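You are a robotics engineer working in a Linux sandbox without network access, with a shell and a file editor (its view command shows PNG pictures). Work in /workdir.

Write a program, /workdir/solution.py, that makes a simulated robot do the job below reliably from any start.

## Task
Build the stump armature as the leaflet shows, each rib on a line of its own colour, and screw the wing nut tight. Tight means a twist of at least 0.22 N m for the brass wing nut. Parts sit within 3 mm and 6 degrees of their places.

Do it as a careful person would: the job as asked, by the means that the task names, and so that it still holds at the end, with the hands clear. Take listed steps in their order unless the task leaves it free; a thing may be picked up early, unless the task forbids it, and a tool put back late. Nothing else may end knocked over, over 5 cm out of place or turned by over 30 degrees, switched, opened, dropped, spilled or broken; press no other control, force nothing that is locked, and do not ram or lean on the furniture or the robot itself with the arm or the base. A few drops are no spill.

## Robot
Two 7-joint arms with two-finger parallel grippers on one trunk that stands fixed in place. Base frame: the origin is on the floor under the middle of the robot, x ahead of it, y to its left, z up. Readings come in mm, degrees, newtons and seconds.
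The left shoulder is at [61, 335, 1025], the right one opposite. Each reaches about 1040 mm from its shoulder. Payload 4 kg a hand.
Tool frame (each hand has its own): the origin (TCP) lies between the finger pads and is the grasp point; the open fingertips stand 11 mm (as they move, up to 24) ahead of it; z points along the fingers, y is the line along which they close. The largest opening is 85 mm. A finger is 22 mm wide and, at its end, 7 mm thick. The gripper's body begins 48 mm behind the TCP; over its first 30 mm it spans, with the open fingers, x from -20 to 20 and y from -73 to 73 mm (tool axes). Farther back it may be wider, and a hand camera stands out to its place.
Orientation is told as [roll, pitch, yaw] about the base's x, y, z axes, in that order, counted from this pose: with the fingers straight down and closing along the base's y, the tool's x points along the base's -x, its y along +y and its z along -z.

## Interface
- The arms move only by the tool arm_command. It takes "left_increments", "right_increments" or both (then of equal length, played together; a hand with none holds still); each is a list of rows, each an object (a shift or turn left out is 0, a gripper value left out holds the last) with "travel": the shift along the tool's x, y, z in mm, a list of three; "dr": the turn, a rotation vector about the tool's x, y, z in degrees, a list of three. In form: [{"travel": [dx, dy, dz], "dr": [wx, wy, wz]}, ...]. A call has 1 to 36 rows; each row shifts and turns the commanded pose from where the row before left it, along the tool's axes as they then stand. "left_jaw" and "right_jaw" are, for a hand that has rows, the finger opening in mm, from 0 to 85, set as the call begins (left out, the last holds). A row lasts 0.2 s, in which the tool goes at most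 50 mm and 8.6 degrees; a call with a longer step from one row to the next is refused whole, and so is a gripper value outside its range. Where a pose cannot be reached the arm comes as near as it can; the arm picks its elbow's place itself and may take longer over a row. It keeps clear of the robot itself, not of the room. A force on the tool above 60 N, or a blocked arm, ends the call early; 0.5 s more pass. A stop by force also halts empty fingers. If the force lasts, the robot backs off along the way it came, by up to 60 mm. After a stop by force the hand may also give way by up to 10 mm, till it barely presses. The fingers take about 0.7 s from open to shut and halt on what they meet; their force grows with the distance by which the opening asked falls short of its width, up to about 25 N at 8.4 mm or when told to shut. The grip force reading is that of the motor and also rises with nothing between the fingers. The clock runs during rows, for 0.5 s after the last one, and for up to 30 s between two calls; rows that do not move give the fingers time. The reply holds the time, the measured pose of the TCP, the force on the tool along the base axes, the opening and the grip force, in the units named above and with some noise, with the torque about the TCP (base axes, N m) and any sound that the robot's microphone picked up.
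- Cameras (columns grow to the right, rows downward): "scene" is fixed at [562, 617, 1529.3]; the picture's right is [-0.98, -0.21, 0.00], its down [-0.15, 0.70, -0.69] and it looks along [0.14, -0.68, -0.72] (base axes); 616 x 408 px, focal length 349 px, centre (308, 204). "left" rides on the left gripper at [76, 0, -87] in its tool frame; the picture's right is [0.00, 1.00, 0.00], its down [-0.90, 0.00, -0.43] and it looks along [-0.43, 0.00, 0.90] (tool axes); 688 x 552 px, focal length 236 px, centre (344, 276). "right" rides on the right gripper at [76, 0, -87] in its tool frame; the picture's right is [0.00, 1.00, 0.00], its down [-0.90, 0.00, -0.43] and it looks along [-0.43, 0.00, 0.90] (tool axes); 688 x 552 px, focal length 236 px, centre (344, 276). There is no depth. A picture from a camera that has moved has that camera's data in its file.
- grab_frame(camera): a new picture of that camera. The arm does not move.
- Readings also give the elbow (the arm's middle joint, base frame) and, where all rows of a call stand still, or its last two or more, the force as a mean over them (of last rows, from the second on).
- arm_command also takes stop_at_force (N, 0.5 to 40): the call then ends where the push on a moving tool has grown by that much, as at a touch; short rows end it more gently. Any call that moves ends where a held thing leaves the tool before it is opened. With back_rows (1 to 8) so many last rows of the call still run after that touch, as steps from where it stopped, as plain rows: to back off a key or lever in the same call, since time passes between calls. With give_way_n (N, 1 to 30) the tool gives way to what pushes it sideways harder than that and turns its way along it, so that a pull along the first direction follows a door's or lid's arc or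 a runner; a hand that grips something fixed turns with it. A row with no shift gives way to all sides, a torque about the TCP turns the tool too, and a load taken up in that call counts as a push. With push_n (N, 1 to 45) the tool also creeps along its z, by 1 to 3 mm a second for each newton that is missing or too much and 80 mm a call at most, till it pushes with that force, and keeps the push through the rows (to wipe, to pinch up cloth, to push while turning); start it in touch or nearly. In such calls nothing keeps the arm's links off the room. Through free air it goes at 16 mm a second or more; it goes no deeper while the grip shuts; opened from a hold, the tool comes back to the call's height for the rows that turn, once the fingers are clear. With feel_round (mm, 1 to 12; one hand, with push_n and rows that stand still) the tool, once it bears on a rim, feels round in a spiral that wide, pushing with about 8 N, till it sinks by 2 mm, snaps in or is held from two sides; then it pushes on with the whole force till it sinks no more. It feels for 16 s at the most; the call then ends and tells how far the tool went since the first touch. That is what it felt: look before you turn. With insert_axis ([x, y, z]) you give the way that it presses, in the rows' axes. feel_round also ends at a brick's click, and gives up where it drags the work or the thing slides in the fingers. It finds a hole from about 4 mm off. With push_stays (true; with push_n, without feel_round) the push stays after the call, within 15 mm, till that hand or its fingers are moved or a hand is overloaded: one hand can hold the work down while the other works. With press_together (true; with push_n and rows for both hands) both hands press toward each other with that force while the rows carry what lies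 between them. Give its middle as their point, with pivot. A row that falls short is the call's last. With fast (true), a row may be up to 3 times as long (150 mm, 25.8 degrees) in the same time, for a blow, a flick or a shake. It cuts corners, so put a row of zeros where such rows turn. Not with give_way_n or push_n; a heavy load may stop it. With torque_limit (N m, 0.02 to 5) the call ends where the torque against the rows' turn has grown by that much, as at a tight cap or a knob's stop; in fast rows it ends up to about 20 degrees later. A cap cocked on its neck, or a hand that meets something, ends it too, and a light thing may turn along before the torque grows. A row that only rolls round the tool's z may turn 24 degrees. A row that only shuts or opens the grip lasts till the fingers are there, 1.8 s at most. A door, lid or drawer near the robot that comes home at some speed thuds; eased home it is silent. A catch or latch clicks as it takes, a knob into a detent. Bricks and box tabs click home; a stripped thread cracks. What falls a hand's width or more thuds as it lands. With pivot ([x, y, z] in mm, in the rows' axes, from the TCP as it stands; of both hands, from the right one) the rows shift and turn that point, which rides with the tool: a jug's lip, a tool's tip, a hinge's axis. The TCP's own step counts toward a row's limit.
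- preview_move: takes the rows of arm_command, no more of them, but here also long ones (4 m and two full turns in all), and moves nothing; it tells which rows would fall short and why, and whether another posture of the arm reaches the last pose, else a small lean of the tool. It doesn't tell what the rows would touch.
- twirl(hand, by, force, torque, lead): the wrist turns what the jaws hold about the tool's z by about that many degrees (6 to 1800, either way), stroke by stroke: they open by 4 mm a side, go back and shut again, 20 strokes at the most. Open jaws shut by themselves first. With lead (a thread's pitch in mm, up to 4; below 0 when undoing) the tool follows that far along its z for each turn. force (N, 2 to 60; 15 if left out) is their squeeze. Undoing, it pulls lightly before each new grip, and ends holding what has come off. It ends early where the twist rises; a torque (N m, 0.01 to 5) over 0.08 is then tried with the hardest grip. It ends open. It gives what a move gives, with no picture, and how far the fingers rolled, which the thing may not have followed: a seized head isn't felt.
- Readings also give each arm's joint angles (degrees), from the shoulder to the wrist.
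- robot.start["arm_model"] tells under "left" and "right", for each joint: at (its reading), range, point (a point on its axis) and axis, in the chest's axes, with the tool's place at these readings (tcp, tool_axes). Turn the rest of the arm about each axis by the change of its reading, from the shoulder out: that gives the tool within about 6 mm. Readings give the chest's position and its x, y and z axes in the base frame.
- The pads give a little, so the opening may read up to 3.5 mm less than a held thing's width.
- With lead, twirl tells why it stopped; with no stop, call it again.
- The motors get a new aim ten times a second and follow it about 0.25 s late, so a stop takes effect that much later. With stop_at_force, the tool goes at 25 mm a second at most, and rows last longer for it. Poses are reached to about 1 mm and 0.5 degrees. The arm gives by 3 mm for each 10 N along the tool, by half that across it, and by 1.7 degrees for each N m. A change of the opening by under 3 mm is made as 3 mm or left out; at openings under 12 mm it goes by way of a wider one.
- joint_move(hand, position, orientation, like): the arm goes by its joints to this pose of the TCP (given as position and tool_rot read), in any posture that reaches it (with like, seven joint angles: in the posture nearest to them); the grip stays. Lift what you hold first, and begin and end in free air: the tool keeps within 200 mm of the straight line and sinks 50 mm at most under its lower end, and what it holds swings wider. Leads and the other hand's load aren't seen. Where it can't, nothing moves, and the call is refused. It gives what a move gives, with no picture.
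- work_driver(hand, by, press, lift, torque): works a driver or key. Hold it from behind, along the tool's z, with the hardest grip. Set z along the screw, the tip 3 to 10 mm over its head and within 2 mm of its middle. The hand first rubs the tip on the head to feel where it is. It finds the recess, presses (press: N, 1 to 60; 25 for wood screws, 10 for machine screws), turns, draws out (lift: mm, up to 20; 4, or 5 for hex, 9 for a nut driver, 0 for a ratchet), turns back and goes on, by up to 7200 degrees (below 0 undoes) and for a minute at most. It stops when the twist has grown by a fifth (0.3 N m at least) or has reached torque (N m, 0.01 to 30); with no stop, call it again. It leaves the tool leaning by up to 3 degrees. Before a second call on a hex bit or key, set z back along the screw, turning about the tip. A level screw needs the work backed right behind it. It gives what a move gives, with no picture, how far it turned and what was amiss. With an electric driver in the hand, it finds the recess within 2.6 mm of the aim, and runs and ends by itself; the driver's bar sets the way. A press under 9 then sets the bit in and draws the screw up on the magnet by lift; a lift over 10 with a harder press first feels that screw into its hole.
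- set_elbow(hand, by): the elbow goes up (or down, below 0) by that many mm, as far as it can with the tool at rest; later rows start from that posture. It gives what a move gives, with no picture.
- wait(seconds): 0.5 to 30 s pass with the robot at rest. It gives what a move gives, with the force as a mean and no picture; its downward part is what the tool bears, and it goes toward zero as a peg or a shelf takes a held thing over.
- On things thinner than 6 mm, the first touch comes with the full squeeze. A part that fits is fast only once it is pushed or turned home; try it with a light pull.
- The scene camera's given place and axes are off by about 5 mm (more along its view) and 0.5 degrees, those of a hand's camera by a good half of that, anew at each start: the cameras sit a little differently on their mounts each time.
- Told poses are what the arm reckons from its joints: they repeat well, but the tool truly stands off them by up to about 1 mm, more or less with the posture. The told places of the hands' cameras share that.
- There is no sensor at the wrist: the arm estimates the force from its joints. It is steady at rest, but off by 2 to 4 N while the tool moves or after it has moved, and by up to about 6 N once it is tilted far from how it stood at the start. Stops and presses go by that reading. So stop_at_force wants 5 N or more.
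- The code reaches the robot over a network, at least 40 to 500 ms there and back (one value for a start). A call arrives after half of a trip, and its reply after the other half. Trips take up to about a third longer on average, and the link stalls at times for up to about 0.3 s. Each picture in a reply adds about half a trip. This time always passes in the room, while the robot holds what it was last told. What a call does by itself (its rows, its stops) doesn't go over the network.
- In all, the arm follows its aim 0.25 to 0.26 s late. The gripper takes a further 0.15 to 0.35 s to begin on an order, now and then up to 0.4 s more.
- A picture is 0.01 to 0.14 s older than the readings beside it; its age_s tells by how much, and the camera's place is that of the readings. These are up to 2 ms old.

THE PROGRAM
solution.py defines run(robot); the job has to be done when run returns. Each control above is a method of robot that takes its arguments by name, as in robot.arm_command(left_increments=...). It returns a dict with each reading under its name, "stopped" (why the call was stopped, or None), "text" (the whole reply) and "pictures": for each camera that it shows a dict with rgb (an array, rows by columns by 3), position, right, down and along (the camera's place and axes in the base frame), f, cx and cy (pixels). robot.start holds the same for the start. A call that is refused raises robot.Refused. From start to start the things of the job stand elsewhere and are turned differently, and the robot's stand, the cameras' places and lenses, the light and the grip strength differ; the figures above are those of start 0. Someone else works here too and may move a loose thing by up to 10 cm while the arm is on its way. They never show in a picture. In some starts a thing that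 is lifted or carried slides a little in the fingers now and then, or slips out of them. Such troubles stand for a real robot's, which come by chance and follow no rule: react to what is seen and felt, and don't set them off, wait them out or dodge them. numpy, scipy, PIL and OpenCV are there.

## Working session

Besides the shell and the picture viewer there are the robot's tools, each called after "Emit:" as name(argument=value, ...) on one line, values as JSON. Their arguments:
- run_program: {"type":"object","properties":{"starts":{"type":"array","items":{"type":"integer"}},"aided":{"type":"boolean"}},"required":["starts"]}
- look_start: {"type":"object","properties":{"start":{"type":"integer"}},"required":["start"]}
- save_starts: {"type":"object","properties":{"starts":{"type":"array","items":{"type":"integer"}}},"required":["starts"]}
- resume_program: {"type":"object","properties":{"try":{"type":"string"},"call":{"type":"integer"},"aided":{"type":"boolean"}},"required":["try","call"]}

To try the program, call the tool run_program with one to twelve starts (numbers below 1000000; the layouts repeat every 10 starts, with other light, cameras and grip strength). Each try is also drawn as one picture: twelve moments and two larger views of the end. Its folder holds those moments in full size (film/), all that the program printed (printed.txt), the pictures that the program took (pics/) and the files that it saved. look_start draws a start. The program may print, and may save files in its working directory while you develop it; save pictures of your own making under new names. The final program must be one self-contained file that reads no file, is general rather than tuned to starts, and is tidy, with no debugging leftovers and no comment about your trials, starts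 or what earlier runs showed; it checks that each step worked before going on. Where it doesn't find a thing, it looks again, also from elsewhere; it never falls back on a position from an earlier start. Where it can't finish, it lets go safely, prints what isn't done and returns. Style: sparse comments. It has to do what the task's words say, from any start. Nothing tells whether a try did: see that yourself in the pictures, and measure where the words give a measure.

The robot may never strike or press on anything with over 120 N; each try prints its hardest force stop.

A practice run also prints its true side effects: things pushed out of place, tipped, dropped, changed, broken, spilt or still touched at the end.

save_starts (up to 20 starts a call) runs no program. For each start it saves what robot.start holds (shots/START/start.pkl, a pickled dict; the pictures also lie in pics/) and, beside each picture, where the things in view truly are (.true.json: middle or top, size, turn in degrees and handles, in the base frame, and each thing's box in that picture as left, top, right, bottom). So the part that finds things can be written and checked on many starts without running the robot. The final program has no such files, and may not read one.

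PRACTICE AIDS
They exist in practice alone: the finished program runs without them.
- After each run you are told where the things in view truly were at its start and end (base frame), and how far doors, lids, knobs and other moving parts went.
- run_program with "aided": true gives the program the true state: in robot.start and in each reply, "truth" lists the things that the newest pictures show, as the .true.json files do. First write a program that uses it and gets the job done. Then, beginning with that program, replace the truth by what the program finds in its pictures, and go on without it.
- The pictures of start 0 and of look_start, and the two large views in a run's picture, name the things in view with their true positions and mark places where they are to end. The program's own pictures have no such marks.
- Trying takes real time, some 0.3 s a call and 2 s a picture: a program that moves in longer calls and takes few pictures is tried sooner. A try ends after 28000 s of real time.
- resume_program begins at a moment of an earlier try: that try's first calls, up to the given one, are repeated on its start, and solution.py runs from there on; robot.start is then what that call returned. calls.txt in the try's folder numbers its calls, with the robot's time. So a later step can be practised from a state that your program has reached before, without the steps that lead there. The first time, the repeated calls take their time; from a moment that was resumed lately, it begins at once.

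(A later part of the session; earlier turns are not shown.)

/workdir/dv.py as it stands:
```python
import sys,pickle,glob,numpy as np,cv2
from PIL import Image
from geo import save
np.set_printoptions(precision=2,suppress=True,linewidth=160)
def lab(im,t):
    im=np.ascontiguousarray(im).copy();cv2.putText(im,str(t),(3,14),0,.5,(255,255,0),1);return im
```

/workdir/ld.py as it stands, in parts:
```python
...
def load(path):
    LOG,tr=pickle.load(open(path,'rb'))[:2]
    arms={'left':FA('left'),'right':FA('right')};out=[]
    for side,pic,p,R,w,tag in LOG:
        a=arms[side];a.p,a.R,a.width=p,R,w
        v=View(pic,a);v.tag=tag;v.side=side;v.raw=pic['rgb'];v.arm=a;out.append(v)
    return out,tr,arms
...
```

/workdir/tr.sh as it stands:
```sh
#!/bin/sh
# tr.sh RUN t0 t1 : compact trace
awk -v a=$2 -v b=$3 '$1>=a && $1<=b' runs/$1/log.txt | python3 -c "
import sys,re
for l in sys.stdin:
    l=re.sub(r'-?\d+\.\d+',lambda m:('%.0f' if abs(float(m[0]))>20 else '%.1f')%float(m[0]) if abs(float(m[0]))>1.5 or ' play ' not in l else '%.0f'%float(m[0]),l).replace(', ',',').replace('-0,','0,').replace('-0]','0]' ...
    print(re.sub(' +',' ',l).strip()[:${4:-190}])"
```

```bash
cd /workdir; cat src/d_shape.py | sed -n 95,228p
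```

```text
    ends = np.array([[(11, inner, heel), (11, inner, corner)], [(11, outer, 0), (11, outer, corner)],
                     [(11, inner, corner), (11, outer, corner)], [(11, inner, heel), (11, outer, heel)],
                     [(-11, face, -17), (-11, face, corner)], [(-11, face, tip), (11, face, tip)]])
    ends = np.concatenate([ends, ends * [1, -1, 1]])
    return np.array([(a + k * (b - a), unit(b - a)) for a, b in ends for k in np.linspace(0.2, 0.8, 8)]).swapaxes(0, 1)


def fit(shape, views, p, R, slack, reaches=(5, 3, 2, 2), frame=np.eye(3), arm=None, pads=False):
    """Move a pose onto the edges in the views; slack bounds its shifts and turns along the frame's axes.

    With an arm, the mount of its camera is found as well. Returns the pose and the share of edges met.
    """
    slack = np.concatenate([slack, [6, 6, 10, 0.6, 0.6, 0.6] if arm else np.zeros(6)])
    axes = np.flatnonzero(slack)
    x = np.concatenate([np.zeros(6), arm.mount if arm else np.zeros(6)])

    def pose(x):
        for view in views if arm else ():
            view.remount(x[6:])
        return p + frame @ x[:3], spin(frame @ x[3:6]) @ R

    def misses(x):
        q, Q = pose(x)
        return np.concatenate([np.sum((v.project(P if fixed else q + P @ Q.T) - uv) * n, 1)
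                               for v, fixed, P, uv, n, _ in found])

    for reach in reaches:
        q, Q = pose(x)
        seen = [(v, *shape.edges(v, q, Q)) for v in views]
        found = [(v, False, P, *matches(v, q + P @ Q.T, T @ Q.T, reach)) for v, P, T in seen if len(P) > 4]
        if not found:
            return p, R, 0.0
        for v in views if pads else ():
            P, T = pad_edges() @ v.R.T
            found.append((v, True, v.p + P, *matches(v, v.p + P, T, reach)))
        trust = np.concatenate([f[-1] for f in found])
        e = misses(x)
        J = np.array([(misses(x + 0.05 * np.eye(12)[i]) - e) / 0.05 for i in axes]).T.reshape(len(e), -1)
        step, prior = np.zeros(len(axes)), 16 / slack[axes] ** 2
        for scale in (0.6 * reach, 0.4 * reach, 0.25 * reach, 0.25 * reach):
            w = trust / (1 + ((e + J @ step) / scale) ** 2)
            step = -np.linalg.solve(J.T @ (J * w[:, None]) + np.diag(prior), J.T @ (w * e) + prior * x[axes])
        x[axes] += step
    if arm:
        arm.mount = x[6:]
    return *pose(x), float(np.mean(trust * (abs(misses(x)) < 1.2)))


def scan(view, shape, poses, area, tints, keep=6):
    """The likeliest places in an area (x0, x1, y0, y1) for a shape in any of the poses (height, axes).

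    Each of the tints is a map of a colour, with the points of the shape that bear that colour.
    """
    size = np.array(view.free.shape[::-1]) - 1
    tints = [(tint * view.free, P[::len(P) // 24 + 1]) for tint, P in tints]

    def pixels(places, P):
        uv = view.project(places[:, None] + P)
        return tuple(np.clip(np.round(uv), 0, size).astype(int).transpose(2, 0, 1)[::-1])

    hits = []
    xs, ys = (np.linspace(a, b, int(np.ceil((b - a) / 70)) + 1) for a, b in (area[:2], area[2:]))
    for (x0, x1), (y0, y1), (z, R) in product(zip(xs, xs[1:]), zip(ys, ys[1:]), poses):
        middle = np.array([(x0 + x1) / 2, (y0 + y1) / 2, z])
        depth = (middle + R @ shape.middle - view.C) @ view.M[:, 2]
        v, u = pixels(grid((x0, x1), (y0, y1), [z]), tints[0][1] @ R.T)
        if depth < 60 or tints[0][0][v.min():v.max(), u.min():u.max()].sum() < 10:
            continue
        cell = 2.0 * max(depth, 100) / view.f
        places = grid(np.arange(x0, x1, cell), np.arange(y0, y1, cell), [z])
        colour = np.ones(len(places))
        for tint, P in tints:
            where = pixels(places, P @ R.T)
            colour *= tint[where].sum(1) / np.maximum(view.free[where].sum(1), 0.5 * len(P))
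        places, colour = places[colour > 0.25], colour[colour > 0.25]
        if not len(places):
            continue
        P, T = shape.edges(view, places.mean(0), R, masked=False)
        some = np.random.default_rng(0).permutation(len(P))[:90]
        n = across(view, places.mean(0) + P[some] @ R.T, T[some] @ R.T)[1]
        where = pixels(places, P[some] @ R.T)
        steep = view.steep[(np.round(np.arctan2(n[:, 1], n[:, 0]) * 8 / np.pi).astype(int) % 8, *where)]
        score = colour * (steep * view.free[where]).sum(1) / np.maximum(view.free[where].sum(1), 0.7 * len(some))
        for _ in range(2):
            k = score.argmax()
            hits.append((score[k], places[k], R))
            score = score * (np.linalg.norm(places - places[k], axis=1) > 14)
    best = []
    for score, p, R in sorted(hits, key=lambda hit: -hit[0]):
        if len(best) < keep and all(norm(p + R @ shape.middle - q - Q @ shape.middle) > 14 for _, q, Q in best):
            best.append((score, p, R))
    return best


def slotted(radius):
    mouth = np.sqrt(radius ** 2 - 49)
    side = [(34, 4.9), (mouth - 3.5, 4.9), (mouth, 7)]
    gap = np.degrees(np.arcsin(7 / radius))
    tooth = [(x, -y) for x, y in side[::-1]] + side + [radius * way(a)[:2] for a in np.linspace(gap, 60 - gap, 9)[1:-1]]
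    outline = np.concatenate([np.array(tooth) @ rot('z', a)[:2, :2].T for a in range(0, 360, 60)])
    return Shape(prism(outline, 0, 8.5), prism(ring(13.5), 8.5, 24), prism(ring(7.2, 6, 30), 0, 24, hole=True))


def box(x0, x1, y0, y1):
    return [(x0, y0), (x1, y0), (x1, y1), (x0, y1)]


def rib(outer, *extras):
    """The origin is the foot of the inner edge; x runs outward."""
    notch = [(0, 11.7), (2.3, 9.7), (10, 9.7), (10, -0.7), (2.3, -0.7), (0, -2.7)]
    outline = [(0, 0), *outer, (45, 104), (48, 122), (11, 122), (11, 131), (0, 131)]
    outline += [(u, h + level) for level in (108, 64, 20) for u, h in notch]
    paint = [prism(box(-8, 8, low, high), 4.5, 4.5, (30, 0, 0), rot('z', a) @ ON_EDGE)
             for a in (0, 180) for low, high in ((30, 100), (110, 122))]
    return Shape(prism(outline, -4.5, 4.5, axes=ON_EDGE), prism(box(22, 38, -4.5, 4.5), 122, 122), *paint, *extras)


ON_EDGE = rot('x', 90)
PIN_FOOT, PIN_AXES = np.array([58, 0, 61.3]), rot('y', 40)
RED = rib([(78, 0), (78, 10), (60, 22), (50, 38), (45, 58)])
BLUE = rib([(56, 0), (55.5, 8), (45, 22), (45, 30), (66, 54.6), (50, 68), (45, 76)],
           prism(ring(2.5, 16), 0, 19.6, PIN_FOOT, PIN_AXES))
WING = [(8.5, 1), (21, 9), (21.5, 17), (17, 22.5), (12, 20), (7, 10)]
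NUT = Shape(prism(ring(9.3, 24), 0, 10, taper=0.21), prism(ring(4, 16), 0, 10, hole=True),
            *(prism(WING, -1.8, 1.8, axes=rot('z', a) @ ON_EDGE) for a in (0, 180)), pitch=1.5)
LINES = Shape(*(prism(box(58.2, 104.85, -6.35, 6.35), 0, 0, axes=rot('z', a)) for a in range(0, 360, 60)))
ROD = Shape(prism(ring(6.9, 6, 30), 0, 145), prism(ring(3, 16), 145, 164))
LARGE, SMALL = slotted(56), slotted(46)
SPACER = Shape(prism(ring(12), 0, 20), prism(ring(7.65, 24), 0, 20, hole=True))
CAP = Shape(prism(ring(42.9, 48), 0, 12.5), prism(ring(13.4), 12.5, 28.5), prism(ring(3.9, 12), 0, 28.5, hole=True))
STUB = Shape(prism(ring(9.4, 24), 0, 45))
FLAT = np.array([15, 15, 0, 0, 0, 15.0])
```

```bash
cd /workdir; sed -n 1,130p src/e_find.py; python3 - <<'E'
import pickle,numpy as np
run='036_start72'
TR=pickle.load(open(f'runs/{run}/truths.pkl','rb'))[1:];V=pickle.load(open(f'runs/{run}/views.pkl','rb'))
last=None
for T,v in zip(TR,V):
    o=[(t['centre'],t['yaw']) for t in T if 'red' in t['name'] and t['centre'][2]<760]
    if o and o!=last: print(int(v[6]),o);last=o
E
```

```text
# ---------------------------------------------------------------- finding things

class Kind:
    """A sort of part.

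    span: its width in the grip; period: the turn after which it looks the same; floor: the height on it that the
    fingers stay above; paint: the points that bear its tint; marks: those of them seen from above; halo: points
    beside it without that tint; rests: the ways it can lie; holds: where it can be gripped to be stood up.
    """

    def __init__(self, name, count, shape, tint, span, period=None, floor=0.0, paint=None, marks=None, halo=None,
                 sure=1.15, rests=(), holds=()):
        self.name, self.count, self.shape, self.tint = name, count, shape, tint
        self.span, self.period, self.floor = span, period, floor
        self.paint = shape.body if paint is None else paint
        self.marks = self.paint if marks is None else marks
        self.halo, self.sure, self.rests, self.holds = halo, sure, rests, holds


class Thing:
    def __init__(self, kind, p, R):
        self.kind, self.p, self.R = kind, p, R
        self.stray = False

    @property
    def yaw(self):
        return azimuth(self.R[:, 0])

    @property
    def middle(self):
        return self.p + self.R @ self.kind.shape.middle

    @property
    def cloud(self):
        return self.p + np.concatenate([self.kind.shape.points[::3], self.kind.shape.body]) @ self.R.T

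    @property
    def paint(self):
        return self.p + self.kind.paint @ self.R.T

    @property
    def lean(self):
        return float(np.degrees(np.arccos(np.clip(self.R[2, 2], -1, 1))))

    def turned(self, R):
        """The same thing with other axes about the same middle."""
        return Thing(self.kind, self.middle - R @ self.kind.shape.middle, R)

    def on(self, carrier):
        """This thing, given in the frame of something that carries it, in the robot's frame."""
        return Thing(self.kind, carrier.p + carrier.R @ self.p, carrier.R @ self.R)

    def within(self, carrier):
        return Thing(self.kind, carrier.R.T @ (self.p - carrier.p), carrier.R.T @ self.R)


class Group:
    """Things that make one body, to be fitted like a shape; those not shown only hide the others."""

    def __init__(self, things, shown=None):
        self.things, self.shown = things, [things[i] for i in shown] if shown else things

    def edges(self, view, p, R):
        eye, points, tangents = (view.C - p) @ R, [], []
        for thing in self.shown:
            P, T = thing.kind.shape.edges(view, p + R @ thing.p, R @ thing.R)
            points.append(thing.p + P @ thing.R.T)
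            tangents.append(T @ thing.R.T)
        P, T = np.concatenate(points), np.concatenate(tangents)
        for thing in self.things:
            shown = ~thing.kind.shape.covers((P - thing.p) @ thing.R, (eye - thing.p) @ thing.R)
            P, T = P[shown], T[shown]
        return P, T


def around(p, reach):
    return p[0] - reach, p[0] + reach, p[1] - reach, p[1] + reach


def refine(view, kind, p, R, slack, frame=np.eye(3), reaches=(4, 3, 2, 2)):
    """The best fit near a pose, begun from several turns of the thing about its own axis."""
    turns = {60: range(-30, 30, 10), 180: (-20, -10, 0, 10, 20), 360: (-4, 0, 4)}.get(kind.period, [0])
    axis = kind.shape.middle * [1, 1, 0]
    fits = [fit(kind.shape, [view], p + R @ (axis - rot('z', a) @ axis), R @ rot('z', a), slack, reaches, frame)
            for a in turns]
    return max(fits, key=lambda f: f[2])


def spot(view, kind, area, z, yaws=None):
    """The things of a kind that stand in an area, the surest first."""
    poses = [(z, rot('z', a)) for a in yaws or range(0, kind.period or 1, 10)]
    tints = [(view.tints[kind.tint], kind.marks)]
    if kind.halo is not None:
        tints.append((1 - view.tints[kind.tint], kind.halo))
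    found = []
    for score, p, R in scan(view, kind.shape, poses, area, tints):
        if score > 0.15:
            p, R, met = refine(view, kind, p, R, [15, 15, 0, 0, 0, 15 if kind.period else 0])
            log('spot', kind.name, p, azimuth(R[:, 0]), score, met)  #DEV
            if score + met > kind.sure:
                found.append((score + met, Thing(kind, p, R)))
    return [thing for _, thing in sorted(found, key=lambda f: -f[0])]


def colour(views, kind, P, R, blur=0.0):
    """The share of each set of painted points that falls on its tint; a rib counts by the face that it shows."""
    hit = seen = total = 0
    for view in views:
        weight, uv, shade = 1.0, view.project(P), view.tints[kind.tint] * view.free
        if kind in RIBS:
            eye = view.C - P.mean(-2)
            facing = np.sum(eye * R[..., 1], -1) / np.linalg.norm(eye, axis=-1)
            weight = 0.03 + np.minimum(abs(facing), 0.4)
            uv = view.project(P + 4.5 * (np.sign(facing)[..., None] * R[..., 1])[..., None, :])
        hit += weight * lookup(cv2.GaussianBlur(shade, (0, 0), blur) if blur else shade, uv).mean(-1)
        seen += weight * lookup(view.free, uv).mean(-1)
        total += weight
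    return hit / np.maximum(seen, 0.6 * np.maximum(total, 0.8))


def glimpse(views, kind, area):
    """Rough poses, the likeliest first, of things of a kind that stand or lie in an area."""
    turns = [rot('z', a) for a in range(0, kind.period or 1, 10)]
    turns += [rot('z', a) @ rest for rest in kind.rests for a in range(0, 360, 10)]
    poses = [(TABLE + z - (kind.shape.points @ R.T)[:, 2].min(), R) for R in turns for z in (0, 22)]
    hits = [hit for v in views for hit in scan(v, kind.shape, poses, area, [(v.tints[kind.tint], kind.paint)], 3)]
    best = []
    for score, p, R in sorted(hits, key=lambda hit: -hit[0]):
        thing = Thing(kind, p, R)
        if score > 0.1 and all(norm(thing.middle - other.middle) > 25 for other in best):
387 [([841.0, -269.0, 744.0], 179.0)]
485 [([840.0, -205.0, 744.0], 164.0)]
531 [([851.0, -244.0, 744.0], 173.0)]
580 [([857.0, -283.0, 744.0], 170.0)]
631 [([860.0, -325.0, 744.0], 167.0)]
686 [([862.0, -365.0, 744.0], 151.0)]
741 [([857.0, -411.0, 744.0], 140.0)]
```

```bash
cd /workdir; cat t29.py | head -30; python3 t29.py 036_start72:455:800,-269,744 036_start72:488:800,-230,744 036_start72:535:800,-250,744 036_start88:412:790,-297,744
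```

```text
"""t29.py RUN:t[:x,y,z] ... : crops of the last views before those times"""
from ld import *
rows=[]
for a in sys.argv[1:]:
    run,t,c,*n=a.split(':');L=loadrun(run);meta=pickle.load(open('runs/%s/views.pkl'%run,'rb'));c=np.array(eval(c),float)
    for i in [i for i in range(len(L)) if meta[i][6]<=float(t)+.6][-int(n[0] if n else 3):]:
        v=L[i];rows.append(lab(overlay(v,[],c=c,half=int(min(260,110*v.f/max(60,(c-v.C)@v.M[:,2]))),size=400),'%s %d t%d'%(run[-2:],i,meta[i][6]))[:400,:400])
rows=[np.pad(r,((0,400-r.shape[0]),(0,400-r.shape[1]),(0,0))) for r in rows];rows+=[rows[0]*0]*(-len(rows)%4)
Image.fromarray(np.vstack([np.hstack(rows[i:i+4]) for i in range(0,len(rows),4)])).save('v/a.jpg',quality=90)
```

View /workdir/v/a.jpg

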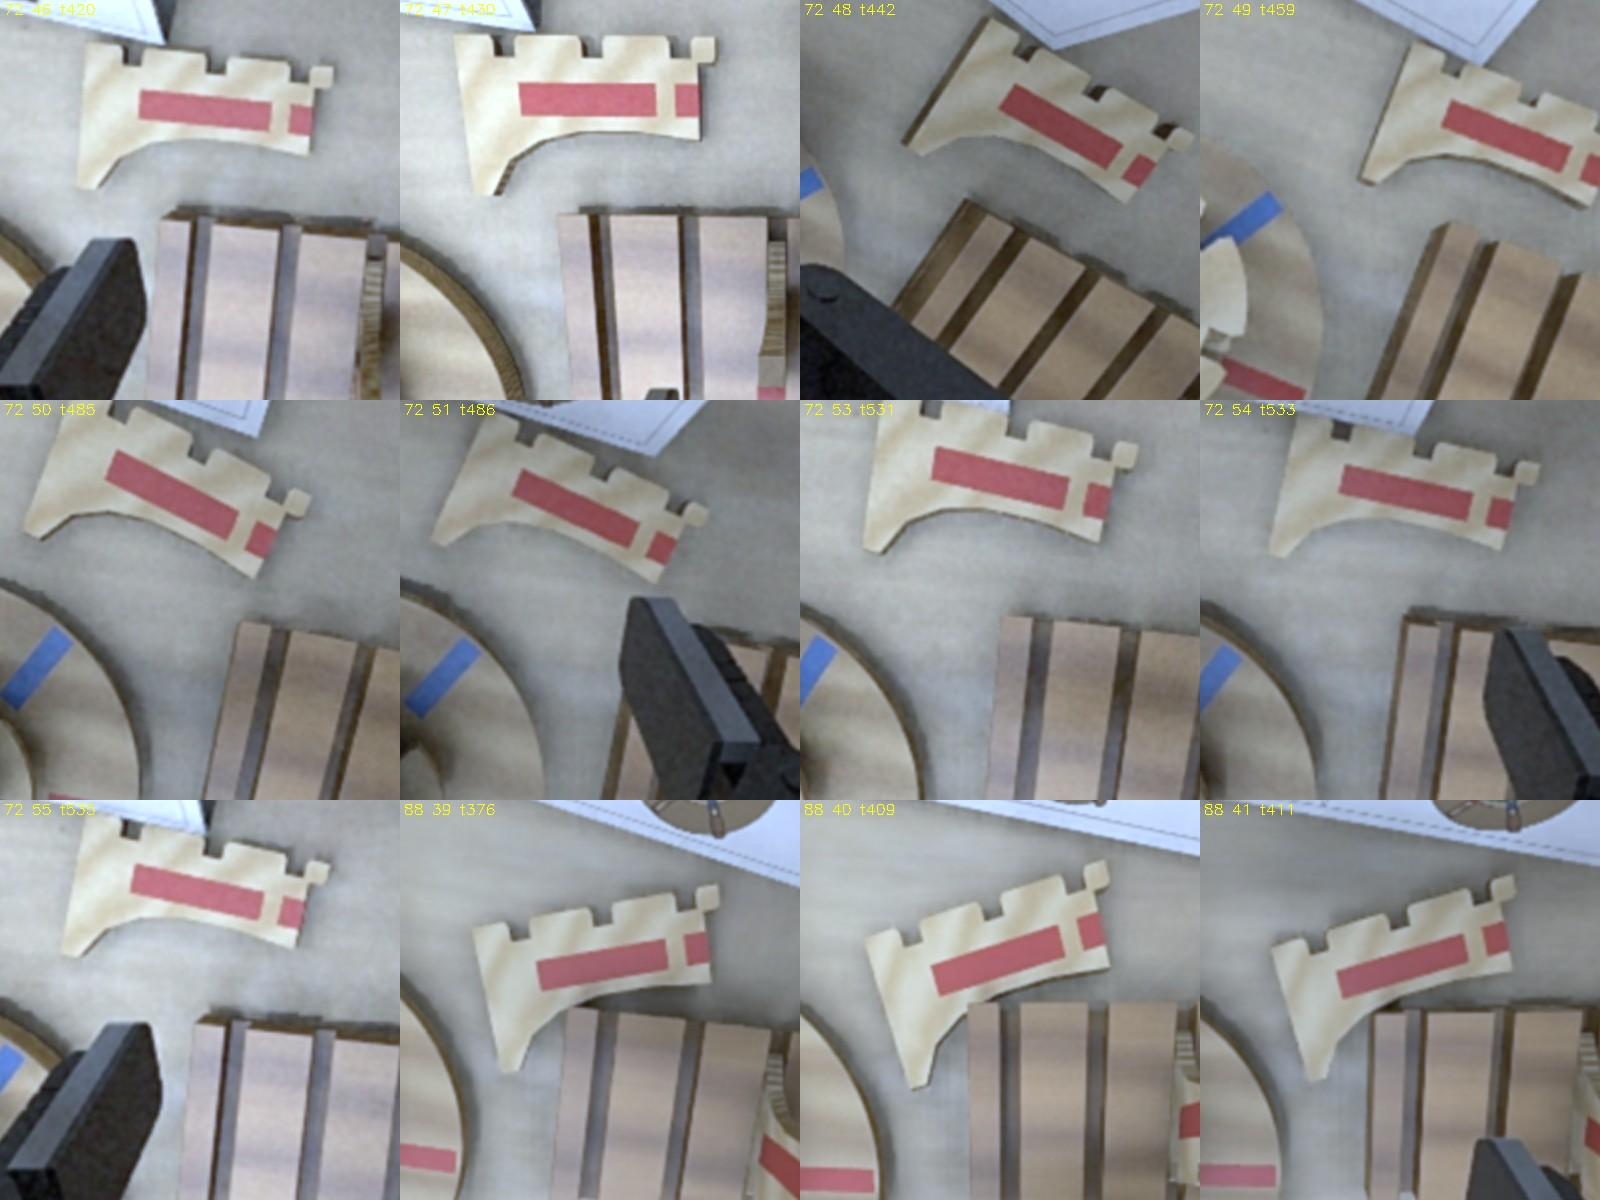

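View /workdir/runs/036_start88/film.png

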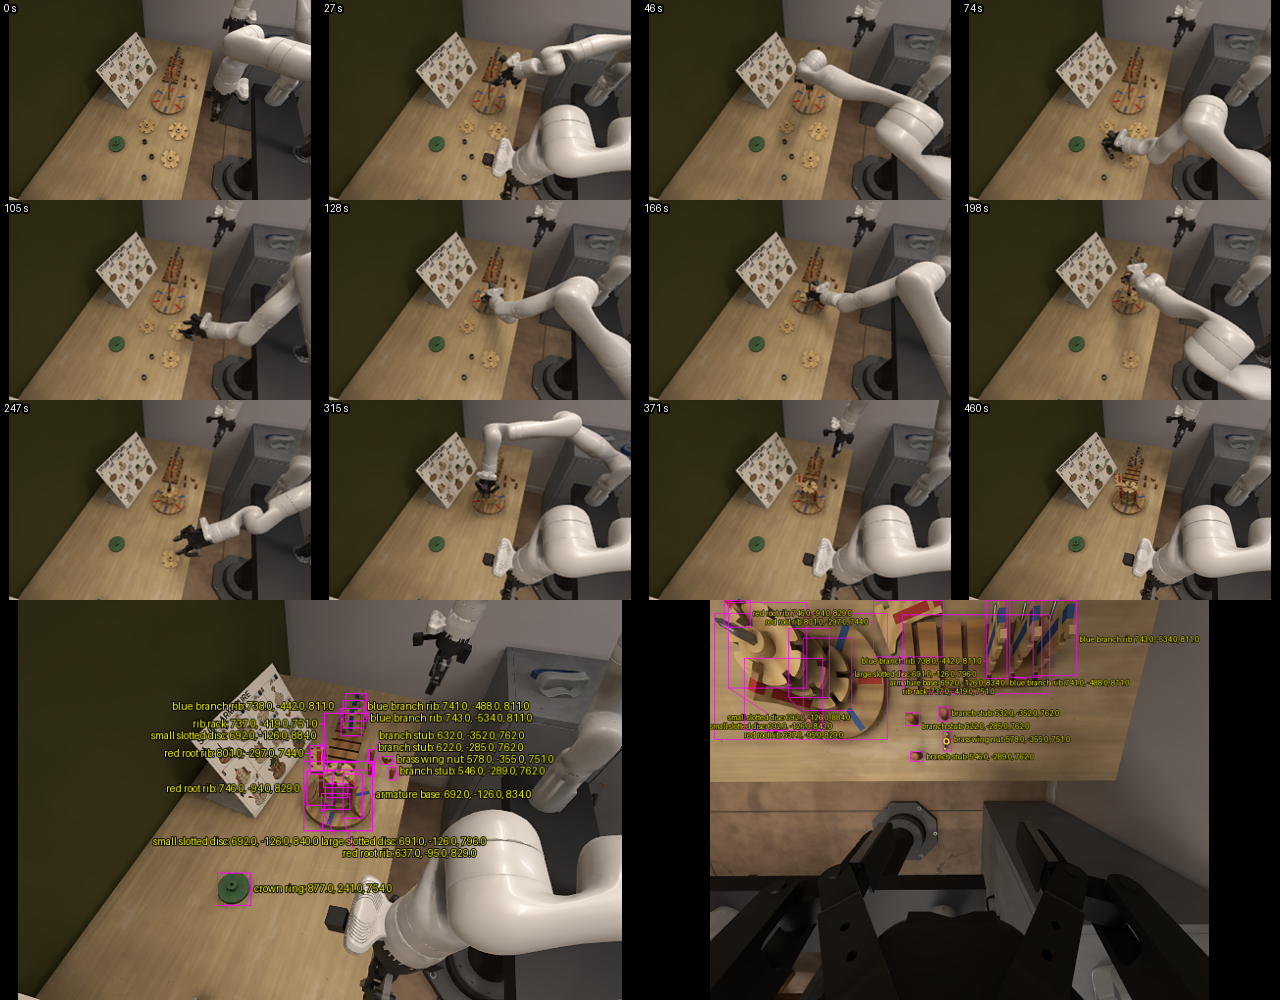

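```bash
cd /workdir; sed -n 130,251p src/e_find.py
```

```text
        if score > 0.1 and all(norm(thing.middle - other.middle) > 25 for other in best):
            log('glimpse', kind.name, thing.middle, thing.lean, score)  #DEV
            best.append(thing)
    return best[:4]


def pin_down(views, rough, obstacles):
    """How sure the best pose near a rough one is, and that pose; it may neither float nor pierce anything."""
    kind, random, tree = rough.kind, np.random.default_rng(0), cKDTree(obstacles)
    paint, centre = random.permutation(kind.paint)[:40], kind.paint.mean(0)
    R, c, score = Rot.random(900, random_state=0).as_matrix(), np.tile(rough.paint.mean(0), (900, 1)), np.zeros(900)
    for step in np.geomspace(14, 1, 50):
        Q, d = spin(random.normal(0, step, c.shape)) @ R, c + random.normal(0, step * 0.7, c.shape)
        P = d[:, None] + (paint - centre) @ Q.transpose(0, 2, 1)
        new = colour(views, kind, P, Q, 1.5) * (P[..., 2].min(1) > TABLE - 2)
        better = new > score
        R[better], c[better], score[better] = Q[better], d[better], new[better]
    ranked, seeds = np.argsort(-score)[:400], []
    for i in ranked:
        if len(seeds) < 20 and all(R[i][:, 2] @ Q[:, 2] < 0.95 for _, Q in seeds):
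            seeds.append((c[i], R[i]))
    if (kind.period or 0) > 60:
        seeds = [(p, Q @ rot('x', flip) @ rot('z', roll)) for p, Q in seeds[:720 // kind.period]
                 for flip in (0, 180) for roll in range(0, kind.period, 30)] + seeds
    seeds += [(rough.paint.mean(0) + z * UP, spin(tilt * way(a)) @ rough.R)
              for tilt, z in ((0, 0), (12, 4), (24, 10)) for a in range(0, 360, 60 if tilt else 360)]

    def fitted(c, R, reaches):
        body = Group([Thing(kind, -centre, np.eye(3))])
        c, R, met = fit(body, views, c, R, [20, 20, 20, 25, 25, 25 * bool(kind.period)], reaches, R)
        thing = Thing(kind, c - R @ centre, R)
        height, gaps = thing.cloud[:, 2].min() - TABLE, tree.query(thing.cloud)[0]
        amiss = 0.05 * max(0, -2 - height) + 0.02 * max(0, min(height, gaps.min()) - 7) + np.mean(gaps < 3)
        return met + 0.5 * colour(views, kind, thing.paint, R) - amiss, c, R

    fits = sorted((fitted(c, R, (7, 4, 3)) for c, R in seeds), key=lambda f: -f[0])
    sure, c, R = max((fitted(c, R, (4, 3, 2, 2)) for _, c, R in fits[:8]), key=lambda f: f[0])
    return sure, tidied(Thing(kind, c - R @ centre, R))


def bore_shows(view, stub):
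    """Whether the dark bore of a stub is seen in what was taken to be its top."""
    rim, middle = (lookup(view.light, view.project(stub.p + np.pad(P, ((0, 0), (0, 1)), constant_values=45) @ stub.R.T))
                   for P in (ring(5.8, 12), np.concatenate([ring(r, 12) for r in (0, 1.5, 3)])))
    log('bore', np.median(rim) - middle.min())  #DEV
    return np.median(rim) - middle.min() > 0.35


def tidied(thing):
    """The same pose, quite upright if the thing stands on something; where both ends look alike, the upper is the top."""
    kind, R = thing.kind, thing.R
    if kind in (SPACERS, STUBS) and thing.lean > 90:
        R = R @ FLIP
    thing = thing.turned(R if kind.period else pointing(R[:, 2]))
    z = min((TABLE, RACK, DECK) if kind in RIBS else (TABLE, DECK), key=lambda z: abs(z - thing.p[2]))
    if thing.lean < (2 if kind in RIBS else 6) and abs(thing.p[2] - z) < 3:
        return Thing(kind, at(thing.p, z), rot('z', thing.yaw))
    return thing


def nearby(view, thing):
    """A thing that lies any way, moved to where a close view shows it; None if it isn't there."""
    centred = Thing(thing.kind, -thing.kind.shape.middle, np.eye(3))
    middle, _, met = fit(Group([centred]), [view], thing.middle, thing.R, [2, 2, 0.5, 1, 1, 2], (4, 3, 2))
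    log('close', middle - thing.middle, met)  #DEV
    show(view, [(thing.kind.shape, thing.p + middle - thing.middle, thing.R)], 'close %.2f' % met)  #DEV
    return Thing(thing.kind, thing.p + middle - thing.middle, thing.R) if met > 0.4 else None


def spot_rack(view, area):
    """The ribs in their rack, where all are turned alike."""
    def row(yaw):
        return [(kind, *hit) for kind in RIBS
                for hit in scan(view, kind.shape, [(RACK, rot('z', yaw))], area, [(view.tints[kind.tint], BAND)], 3)]

    rows = sorted(map(row, range(0, 360, 10)), key=lambda hits: -sum(hit[1] for hit in hits))[:3]
    rows = [[(kind, score, *fit(kind.shape, [view], p, R, FLAT)) for kind, score, p, R in hits] for hits in rows]
    best = max(rows, key=lambda hits: sum(hit[1] + hit[4] for hit in hits))
    log('rack', *[(np.round(h[2]).tolist(), round(h[1] + h[4], 2)) for h in best])  #DEV
    return [Thing(kind, p, R) for kind, score, p, R, met in best if score + met > 0.9]


def spot_base(view):
    marks = [np.array([r * way(a) for a in range(first, 360, 120) for r in (66, 76, 86, 96)]) for first in (0, 60)]
    tints = [(view.tints[name], P) for name, P in zip(('red', 'blue'), marks)]
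    for _, p, R in scan(view, LINES, [(DECK, rot('z', a)) for a in range(0, 120, 5)], (530, 840, -280, 70), tints, 1):
        p, R, met = fit(LINES, [view], p, R, [30, 30, 8, 0, 0, 30], (6, 4, 3, 2))
        if met > 0.6:
            return p, R


def girth(heights, span):
    return [(z * UP, way(a), span) for z in heights for a in range(0, 180, 30)]


BAND = grid(range(25, 36, 2), [0], range(113, 122, 3))
STRIPE = grid(range(24, 37, 4), [0], [*range(32, 99, 6), 112, 116, 120])
RIB_HOLDS = [((22.5, 0, z), way(0), 45) for z in (85, 90, 96)]
RIB_HOLDS += [((x, 0, z), way(90), 9) for x, z in ((30, 108), (16, 92), (34, 85), (16, 48), (34, 45), (16, 12))]
SPACERS = Kind('spacer', 3, SPACER, 'grey', 24, rests=[ON_EDGE], holds=girth([12, 17], 24))
LARGE_DISC = Kind('large disc', 1, LARGE, 'pale', 25, 60, floor=8.5)
SMALL_DISC = Kind('small disc', 2, SMALL, 'pale', 25, 60, floor=8.5)
CROWN = Kind('cap', 1, CAP, 'green', 27, floor=14)
RIBS = RED_RIB, BLUE_RIB = [Kind(f'{tint} rib', 3, shape, tint, 9, 360, paint=STRIPE, marks=BAND,
                                 rests=[ON_EDGE, ON_EDGE.T, *(rot('y', a) for a in edges)], holds=RIB_HOLDS)
                            for tint, shape, edges in (('red', RED, (-90, 105)), ('blue', BLUE, (-90, 79, 117)))]
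WING_NUT = Kind('wing nut', 1, NUT, 'brass', 41.5, 180, sure=0.9, rests=[rot('x', 101), ON_EDGE],
                holds=[(13 * UP, way(0), 41.5), (5 * UP, way(90), 17.5), (10 * UP, UP, 20)]
                + [(13 * UP, way(a), 40) for a in (-20, 20)])
STUBS = Kind('stub', 3, STUB, 'brown', 18.5, halo=np.pad(ring(19, 12), ((0, 0), (0, 1))), rests=[ON_EDGE],
             holds=girth([22, 32], 18.5))
BASE, POST = Kind('base', 1, LINES, None, 0), Kind('rod', 1, ROD, 'grey', 0)
STRIPES = [grid((58, 105), (-6, 6), [0]) @ rot('z', a).T for a in range(0, 360, 60)]
SLOT = grid(range(-14, 96, 6), range(-24, 25, 6), [19])
SHELF = grid(range(490, 900, 20), [485], range(750, 855, 20))
WALL = grid(range(300, 1000, 35), [-780], range(750, 1250, 35))
CABINET = grid(range(120, 281, 40), range(-770, -489, 40), range(760, 961, 40))
LEAFLET = [890, 0, TABLE] + grid([0], range(-420, 60, 20), range(0, 400, 20)) @ rot('y', 17).T
PAINTED = grid((20, 40), (-6, 6), (28, 124))
BOARD = np.array([r * way(a) for r in range(48, 109, 6) for a in range(0, 360, 3)])
```

```bash
cd /workdir; ./tr.sh 036_start75 149 186 190; echo; ./tr.sh 036_start79 1295 1326 190; echo;  ./tr.sh 036_start79 2087 2119 190; echo; ./tr.sh 036_start70 315 334 170;  ./tr.sh 036_start70 363 389 170; python3 - <<'E'
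import json,glob
for f in glob.glob('/workdir/shots/*/pics/*right*.true.json')[:4]+glob.glob('/workdir/shots/*/pics/*scene*.true.json')[:2]:
    d=json.load(open(f))
    L=d if isinstance(d,list) else d.get('things',d)
    for t in L:
        if 'rack' in t['name'] or 'leaf' in t['name']: print(t)
E
```

```text
149 l play [520,370,1000] err [-1,1,-1] 0 F [0,1.9,0] T -0 w 85 [-12,11,-5,107,-2,42,8]
149 stand up spacer [674,98,751] 91 cost 3.3 [665,87,767] [0.3,0.4,-0.9] [-0.6,-0.6,-0.5] to [575,380,740] 170 0.0
151 l play [519,371,1050] err [0,0,1] 0 F [1,1,2.2] T -0 w 85 [-11,8,-5,100,-2,52,7]
157 l jump [665,87,1050] err [0.2,0.1,0.3] [0.0,-0.1,0.3] F [0.0,-0.1,1.4] T -0.2 w 85 [35,46,-2,44,31,88,95]
158 l play [665,87,915] err 0 0 F [2.7,0,2.5] T 0 w 37 [36,50,0,60,32,69,85]
163 l play [665,87,812] err [0,1,0] 0 F [1,0,2.6] T -0 w 37 [36,57,2,66,34,58,78] {'stop_at_force': 12}
163 close [-0.1,0.0,-0.0] 0.9
165 l play [665,88,797] err 0 0 F [1,0,2.3] T -0 w 37 [36,58,2,66,35,57,77]
167 l play [665,88,767] err [0,-1,0] 0 F [1.9,1,2.8] T -0 w 37 [36,61,2,66,35,54,75] {'stop_at_force': 8}
169 l play [665,88,767] err 0 0 F [2.0,1,3.2] T -0 w 24 [36,61,2,66,35,54,75]
169 unhook [0.0,0.0,0.0] 0.0 0.0
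173 l play [572,364,914] err 0 0 F [1,0,2.7] T -0 w 24 [18,34,8,94,32,55,75]
173 REFUSED [572,364,914] [18.5,34,7.8,94,32,55,75] [27,49,-0.0,90,58,78,-140] it found no way there; nothing moved
173 REFUSED [572,364,914] [18.5,34,7.8,94,32,55,75] [38,50,19.6,90,47,69,-133] it found no way there; nothing moved
173 REFUSED [572,364,914] [18.5,34,7.8,94,32,55,75] [15.0,50,-19.6,90,68,89,-146] it found no way there; nothing moved
173 REFUSED [572,364,914] [18.5,34,7.8,94,32,55,75] [48,55,38,90,34,61,-123] it found no way there; nothing moved
178 l jump [572,364,1000] err [-0.0,-0.4,0.1] [0.1,0.1,0.1] F [1.2,1.0,-0.4] T -0.1 w 24 [-5,19,2,94,-7,51,21]
185 l jump [572,364,914] err [-47,4.2,3.2] [-23,16.1,-49] F [0.3,1.4,2.5] T -0.3 w 0.0 [25,19,21,125,52,17,-86] stopped the held thing left the tool; the commanded pose is no
185 AGAIN the spacer slipped out

1295 r play [520,-370,1000] err [0,0,-1] 0 F [2.8,0,2] T 0 w 85 [-5,11,2,108,-4,42,10]
1295 stand up blue rib [624,-301,745] 90 cost 7.3 [629,-327,763] [0.1,0.2,-1.0] [0.3,0.9,0.3] to [572,-512,740] -51 0.0
1300 r play [629,-327,975] err [0,-1,0] 0 F [0,1,0] T -0 w 58 [-16,38,-15,70,-6,70,77]
1308 r play [629,-327,808] err [0,-1,0] 0 F [0,2.5,1] T -0 w 58 [-16,49,-14,82,-6,48,82] {'stop_at_force': 12}
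1308 close [-1.2,-0.1,-0.1] 0.9
1310 r play [628,-327,793] err [-1,-1,0] 0 F [0,2.7,0] T -0 w 58 [-16,50,-14,83,-6,46,82]
1312 r play [628,-327,763] err [0,-1,0] 0 F [0,2,2.7] T -0 w 58 [-16,53,-14,83,-6,42,83] {'stop_at_force': 8}
1314 r play [628,-327,763] err [1,-1,2] 0 F [1,0,5.6] T -0 w 48 [-16,53,-14,84,-6,42,82]
1314 unhook [0.0,0.0,0.0] 0.0 0.0
1319 r play [571,-541,978] err [1,0,2] 0 F [1,1.8,-1] T -0 w 48 [-36,34,-9,73,-10,70,80]
1319 REFUSED [571,-541,978] [-36,34,-9.0,73,-10.2,70,80] [-55,46,0.0,99,-78,80,-36] it found no way there; nothing moved
1319 REFUSED [571,-541,978] [-36,34,-9.0,73,-10.2,70,80] [-68,48,-20,99,-69,68,-39] it found no way there; nothing moved
1319 REFUSED [571,-541,978] [-36,34,-9.0,73,-10.2,70,80] [-42,48,20,99,-86,92,-34] it found no way there; nothing moved
1319 REFUSED [571,-541,978] [-36,34,-9.0,73,-10.2,70,80] [-79,53,-39,99,-59,56,-46] it found no way there; nothing moved
1325 r jump [572,-541,1000] err [8.0,-4.9,-8.8] [-9.1,-12.5,36] F [-1.1,2.2,1.0] T -0.3 w 24 [-22,44,3,51,-3,94,13] stopped the held thing left the tool; the commanded pose is n
1325 AGAIN the blue rib slipped out

2087 r play [520,-370,1000] err [0,0,-1] 0 F [0,1.8,2.3] T -0 w 85 [-44,16,-46,106,16,44,-10]
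2087 stand up stub [537,-280,749] 91 cost 8.4 [531,-281,768] [0.5,0.1,-0.9] [-0.8,-0.3,-0.5] to [575,-540,740] 7.9 0.0
2090 r play [520,-370,1050] err [1,-1,0] 0 F [0,1,0] T -0 w 85 [-47,13,-50,99,13,53,-6]
2099 r jump [531,-281,1050] err [-0.0,-0.1,-0.5] [-0.1,0.1,0.0] F [0.9,1.0,1.4] T -0.2 w 85 [-4,5,-5,109,-12,38,-156]
2101 r play [531,-281,975] err [0,-1,0] 0 F [3.1,1.6,1.7] T -0 w 31 [-1,11,-1,118,-19,24,-148]
2108 r play [531,-281,813] err 0 0 F [0,2.0,2.8] T -0 w 31 [-19,36,-26,129,-28,-13,-133] {'stop_at_force': 12}
2108 close [1.0,-1.0,0.0] 0.9
2110 r play [532,-282,798] err [1,0,0] 0 F [0,1,3.6] T -0 w 31 [-20,39,-27,129,-27,-16,-133]
2112 r play [532,-282,768] err 0 0 F [-1,0,2.6] T -0 w 31 [-21,45,-29,130,-25,-22,-133] {'stop_at_force': 8}
2114 r play [532,-282,768] err 0 0 F [-1,1,2.5] T -0 w 18.1 [-21,45,-29,130,-25,-22,-133]
2114 unhook [0.0,0.0,0.0] 0.0 0.0
2118 r play [572,-521,918] err [-7.2,39,-95] [0,0,4.5] F [2,1,1.9] T -0 w 0 [-35,36,-18,119,-32,-2,-129] STOP 8 the held thing left the tool; the commanded
2118 AGAIN the stub slipped out

319 l jump [637,358,915] err [0.0,0.1,0.8] [-0.1,-0.1,0.0] F [2.7,1.8,2.1] T -0.2 w 50 [-6,31,0,129,7,-35,-3]
324 l play [637,358,815] err [0,0,-1] 0 F [1,2,2.8] T 0 w 50 [-5,48,1,130,6,-53,-1] {'stop_at_force': 12}
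324 spot spacer [668,358,740] 0.0 0.7 1.0
326 l play [656,358,794] err 0 0 F [2.1,1.7,1.9] T 0 w 37 [-4,52,1,126,5,-53,-1]
328 l play [656,358,764] err [1,0,0] 0 F [1,1.9,3.7] T -0 w 37 [-4,57,1,125,5,-57,-1] {'stop_at_force': 8}
330 l play [656,358,764] err 0 0 F [2,1.7,3.7] T 0 w 0 [-4,57,1,125,5,-57,-1]
332 l play [656,358,764] err 0 0 F [1,1.8,3.6] T -0 w 37 [-4,57,1,125,5,-57,-1]
333 l play [656,358,814] err 0 0 F [3.5,2.3,2.5] T -0 w 37 [-4,48,0,126,6,-50,-1]
333 AGAIN the spacer was not gripped
363 l play [648,497,895] err [0,1,0] 0 F [1,0,0] T 0 w 85 [-26,41,-15,78,11,50,0]
363 pinned spacer [675,430,750] 0.0 1.4
363 HUNTED spacer [675,430,750] 0.0 truth [(674,430,750)]
363 fetch spacer [675,430,740] 26 -13.6
369 l play [648,416,915] err [-1,0,0] 0 F [0,1,2.5] T 0 w 50 [42,45,57,124,15,-24,-55]
373 l jump [648,416,915] err [-0.2,0.2,-0.3] [-0.1,0.1,-0.1] F [0.1,0.8,1.7] T -0.0 w 50 [5,33,2,122,-44,-34,20]
378 l play [648,416,815] err 0 0 F [2,0,2.8] T 0 w 50 [2,49,-2,123,-33,-49,7] {'stop_at_force': 12}
378 spot spacer [675,429,740] 0.0 0.7 0.9
380 l play [665,423,794] err 0 0 F [1,1,2.0] T 0 w 37 [4,52,-2,118,-40,-48,9]
382 l play [665,423,764] err 0 0 F [1,1.8,3.3] T 0 w 37 [4,57,-2,117,-38,-51,6] {'stop_at_force': 8}
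384 l play [665,423,764] err 0 0 F [1,1,3.4] T 0 w 24 [4,57,-2,117,-38,-51,6]
388 l play [663,54,973] err [-1,0,-18.3] 0 F [1,1.9,2] T -0 w 0 [-1,36,-26,109,12,-14,9] STOP 16 the held thing left the tool; the commanded
388 AGAIN the spacer slipped out
```

```bash
cd /workdir; grep -l 'rack' shots/*/pics/*.true.json | head -3; python3 - <<'E'
import pickle,numpy as np
for run in ('036_start72','036_start88','036_start86'):
    TR=pickle.load(open(f'runs/{run}/truths.pkl','rb'))
    print([t for T in TR for t in T if 'rack' in t['name']][:1])
    print([t for T in TR for t in T if 'blue' in t['name']][:1])
    print({t['name'] for T in TR for t in T})
E
cat t48.py; cat ld.py | head -50
```

```text
[]
[{'name': 'blue branch rib', 'centre': [735.0, -410.0, 811.0], 'size': [72.0, 9.0, 131.0], 'yaw': -1.0, 'tilt': 0, 'foot_top_z': [746.0, 877.0]}]
{'red root rib', 'spacer tube', 'branch stub', 'armature base', 'blue branch rib', 'small slotted disc', 'large slotted disc'}
[]
[{'name': 'blue branch rib', 'centre': [738.0, -442.0, 811.0], 'size': [72.0, 9.0, 131.0], 'yaw': 3.0, 'tilt': 0, 'foot_top_z': [746.0, 877.0]}]
{'red root rib', 'spacer tube', 'branch stub', 'armature base', 'blue branch rib', 'small slotted disc', 'large slotted disc'}
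[]
[{'name': 'blue branch rib', 'centre': [751.0, -448.0, 811.0], 'size': [72.0, 9.0, 131.0], 'yaw': -11.0, 'tilt': 0, 'foot_top_z': [746.0, 877.0]}]
{'red root rib', 'spacer tube', 'branch stub', 'armature base', 'blue branch rib', 'small slotted disc', 'large slotted disc'}
import sys;A=sys.argv[1:];sys.argv=['',0]
from t25 import *
def get(a):
    run,t,name,c=a.split(':');t=float(t);c=np.array(eval(c),float);kind=K[name.replace('_',' ')]
    ST=pickle.load(open(f'runs/{run}/states.pkl','rb'));st=[s for s in ST.values() if s['t']<=t][-1]
    J.base=up(st['base']);J.slots=[up(x) for x in st['slots']];J.built=[up(x) for x in st['built']];J.loose=[up(x) for x in st['loose']]
    same=[x for x in J.loose if x.kind is kind]
    if same: J.loose.remove(min(same,key=lambda x:norm(x.p-c)))
    L=loadrun(run);meta=pickle.load(open('runs/%s/views.pkl'%run,'rb'));V=[L[i] for i in [i for i in range(len(L)) if meta[i][6]<=t+.6][-3:]]
    g=glimpse(V,kind,around(c,40))
    return max((pin_down(V,x,J.obstacles(c)) for x in g),key=lambda f:f[0])[1]
if __name__=='__main__':
  for a in A:
    t=get(a);arm=J.right;print(t.middle.round(),t.R.round(2).tolist(),'low',t.cloud[:,2].min())
    pickle.dump((t.kind.name,t.p,t.R),open('v/%s.pkl'%a.split(':')[0],'wb'))
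    H=list(J.holds(arm,t,J.barriers(t.middle)));print(' holds',[(int(h[0]),round(h[2][2,2],1),h[3]) for h in H][:30])
    report(arm,t)
from dv import *
import glob as _g
for _f in sorted(_g.glob('/workdir/src/[a-y]_*.py')): exec(compile(open(_f).read(),_f,'exec'))
class FA:
    def __init__(s,side): s.side=side;s.mount=np.zeros(6);s.wood=None
def load(path):
    LOG,tr=pickle.load(open(path,'rb'))[:2]
    arms={'left':FA('left'),'right':FA('right')};out=[]
    for side,pic,p,R,w,tag in LOG:
        a=arms[side];a.p,a.R,a.width=p,R,w
        v=View(pic,a);v.tag=tag;v.side=side;v.raw=pic['rgb'];v.arm=a;out.append(v)
    return out,tr,arms
S6=[10,11,12,13,14,15,16,18]
def T(tr,name): return [t for t in tr if name in t['name']]
def pick(vs,side,tag): return [v for v in vs if v.side==side and v.tag.startswith(tag)]
def u8(x,lo,hi): return (np.clip((x-lo)/(hi-lo),0,1)*255).astype(np.uint8)
def overlay(v,items,half=None,sc=4,c=None,size=None):
    c=items[0][1]+items[0][2]@items[0][0].points.mean(0) if c is None else c
    uv=v.project(c);half=half or 50
    x0,y0=np.round(uv-half).astype(int)
    if size: sc=size/(2*half)
    M=np.array([[sc,0,-x0*sc+(sc-1)/2],[0,sc,-y0*sc+(sc-1)/2]])
    im=cv2.warpAffine(u8(np.clip(v.rgb,0,9)**.7,0,1.35),M,(int(2*half*sc),)*2,flags=cv2.INTER_CUBIC)
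    for sh,p,R in items:
        P,_=sh.edges(v,p,R)
        if len(P)==0: continue
        for q in v.project(p+P@R.T)@M[:,:2].T+M[:,2]: cv2.circle(im,tuple(np.round(q).astype(int).tolist()),1,(0,255,0),-1)
    return im
def loadc(s):
    vs,tr,arms=load('runs/006_start%d/log.pkl'%s)
    B=T(tr,'base')[0];b=at(B['centre'],764)
    for side in ('left','right'):
        V=pick(vs,side,'base')+pick(vs,side,'survey')[:1]
        p,R,q=fit(LINES,V,b,rot('z',B['yaw']),[30,30,0,0,0,30],(8,5,3,2),arm=arms[side])
        p,R,q=fit(LINES,V,p,R,[30,30,2,0,0,30],(8,6,4,3,2,2),arm=arms[side],pads=True)
        for v in vs:
            if v.side==side: v.remount(arms[side].mount);v.free=v.past_hand(v.free.shape)
        arms[side].base=p,R,q
    return vs,tr,arms
def loadrun(run):
    import geo,os
    d=glob.glob('/workdir/runs/%s*'%run)[0]
    meta=pickle.load(open(d+'/views.pkl','rb'))
    files=[f for f in sorted(glob.glob(d+'/pics/*.png'),key=lambda f:int(os.path.basename(f).split('_')[0])) if not os.path.basename(f).startswith('000') and 'scene' not in f][-len(meta):]
    st=pickle.load(open(d+'/state.pkl','rb')) if os.path.exists(d+'/state.pkl') else {}
    class L:
        def __len__(s): return len(meta)
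        def __getitem__(s,i):
            side,p,R,w,mount,wood,t=meta[i][:7]
            a=FA(side);a.p,a.R,a.width,a.mount,a.wood=p,R,w,st[side][0] if side in st else mount,wood
```

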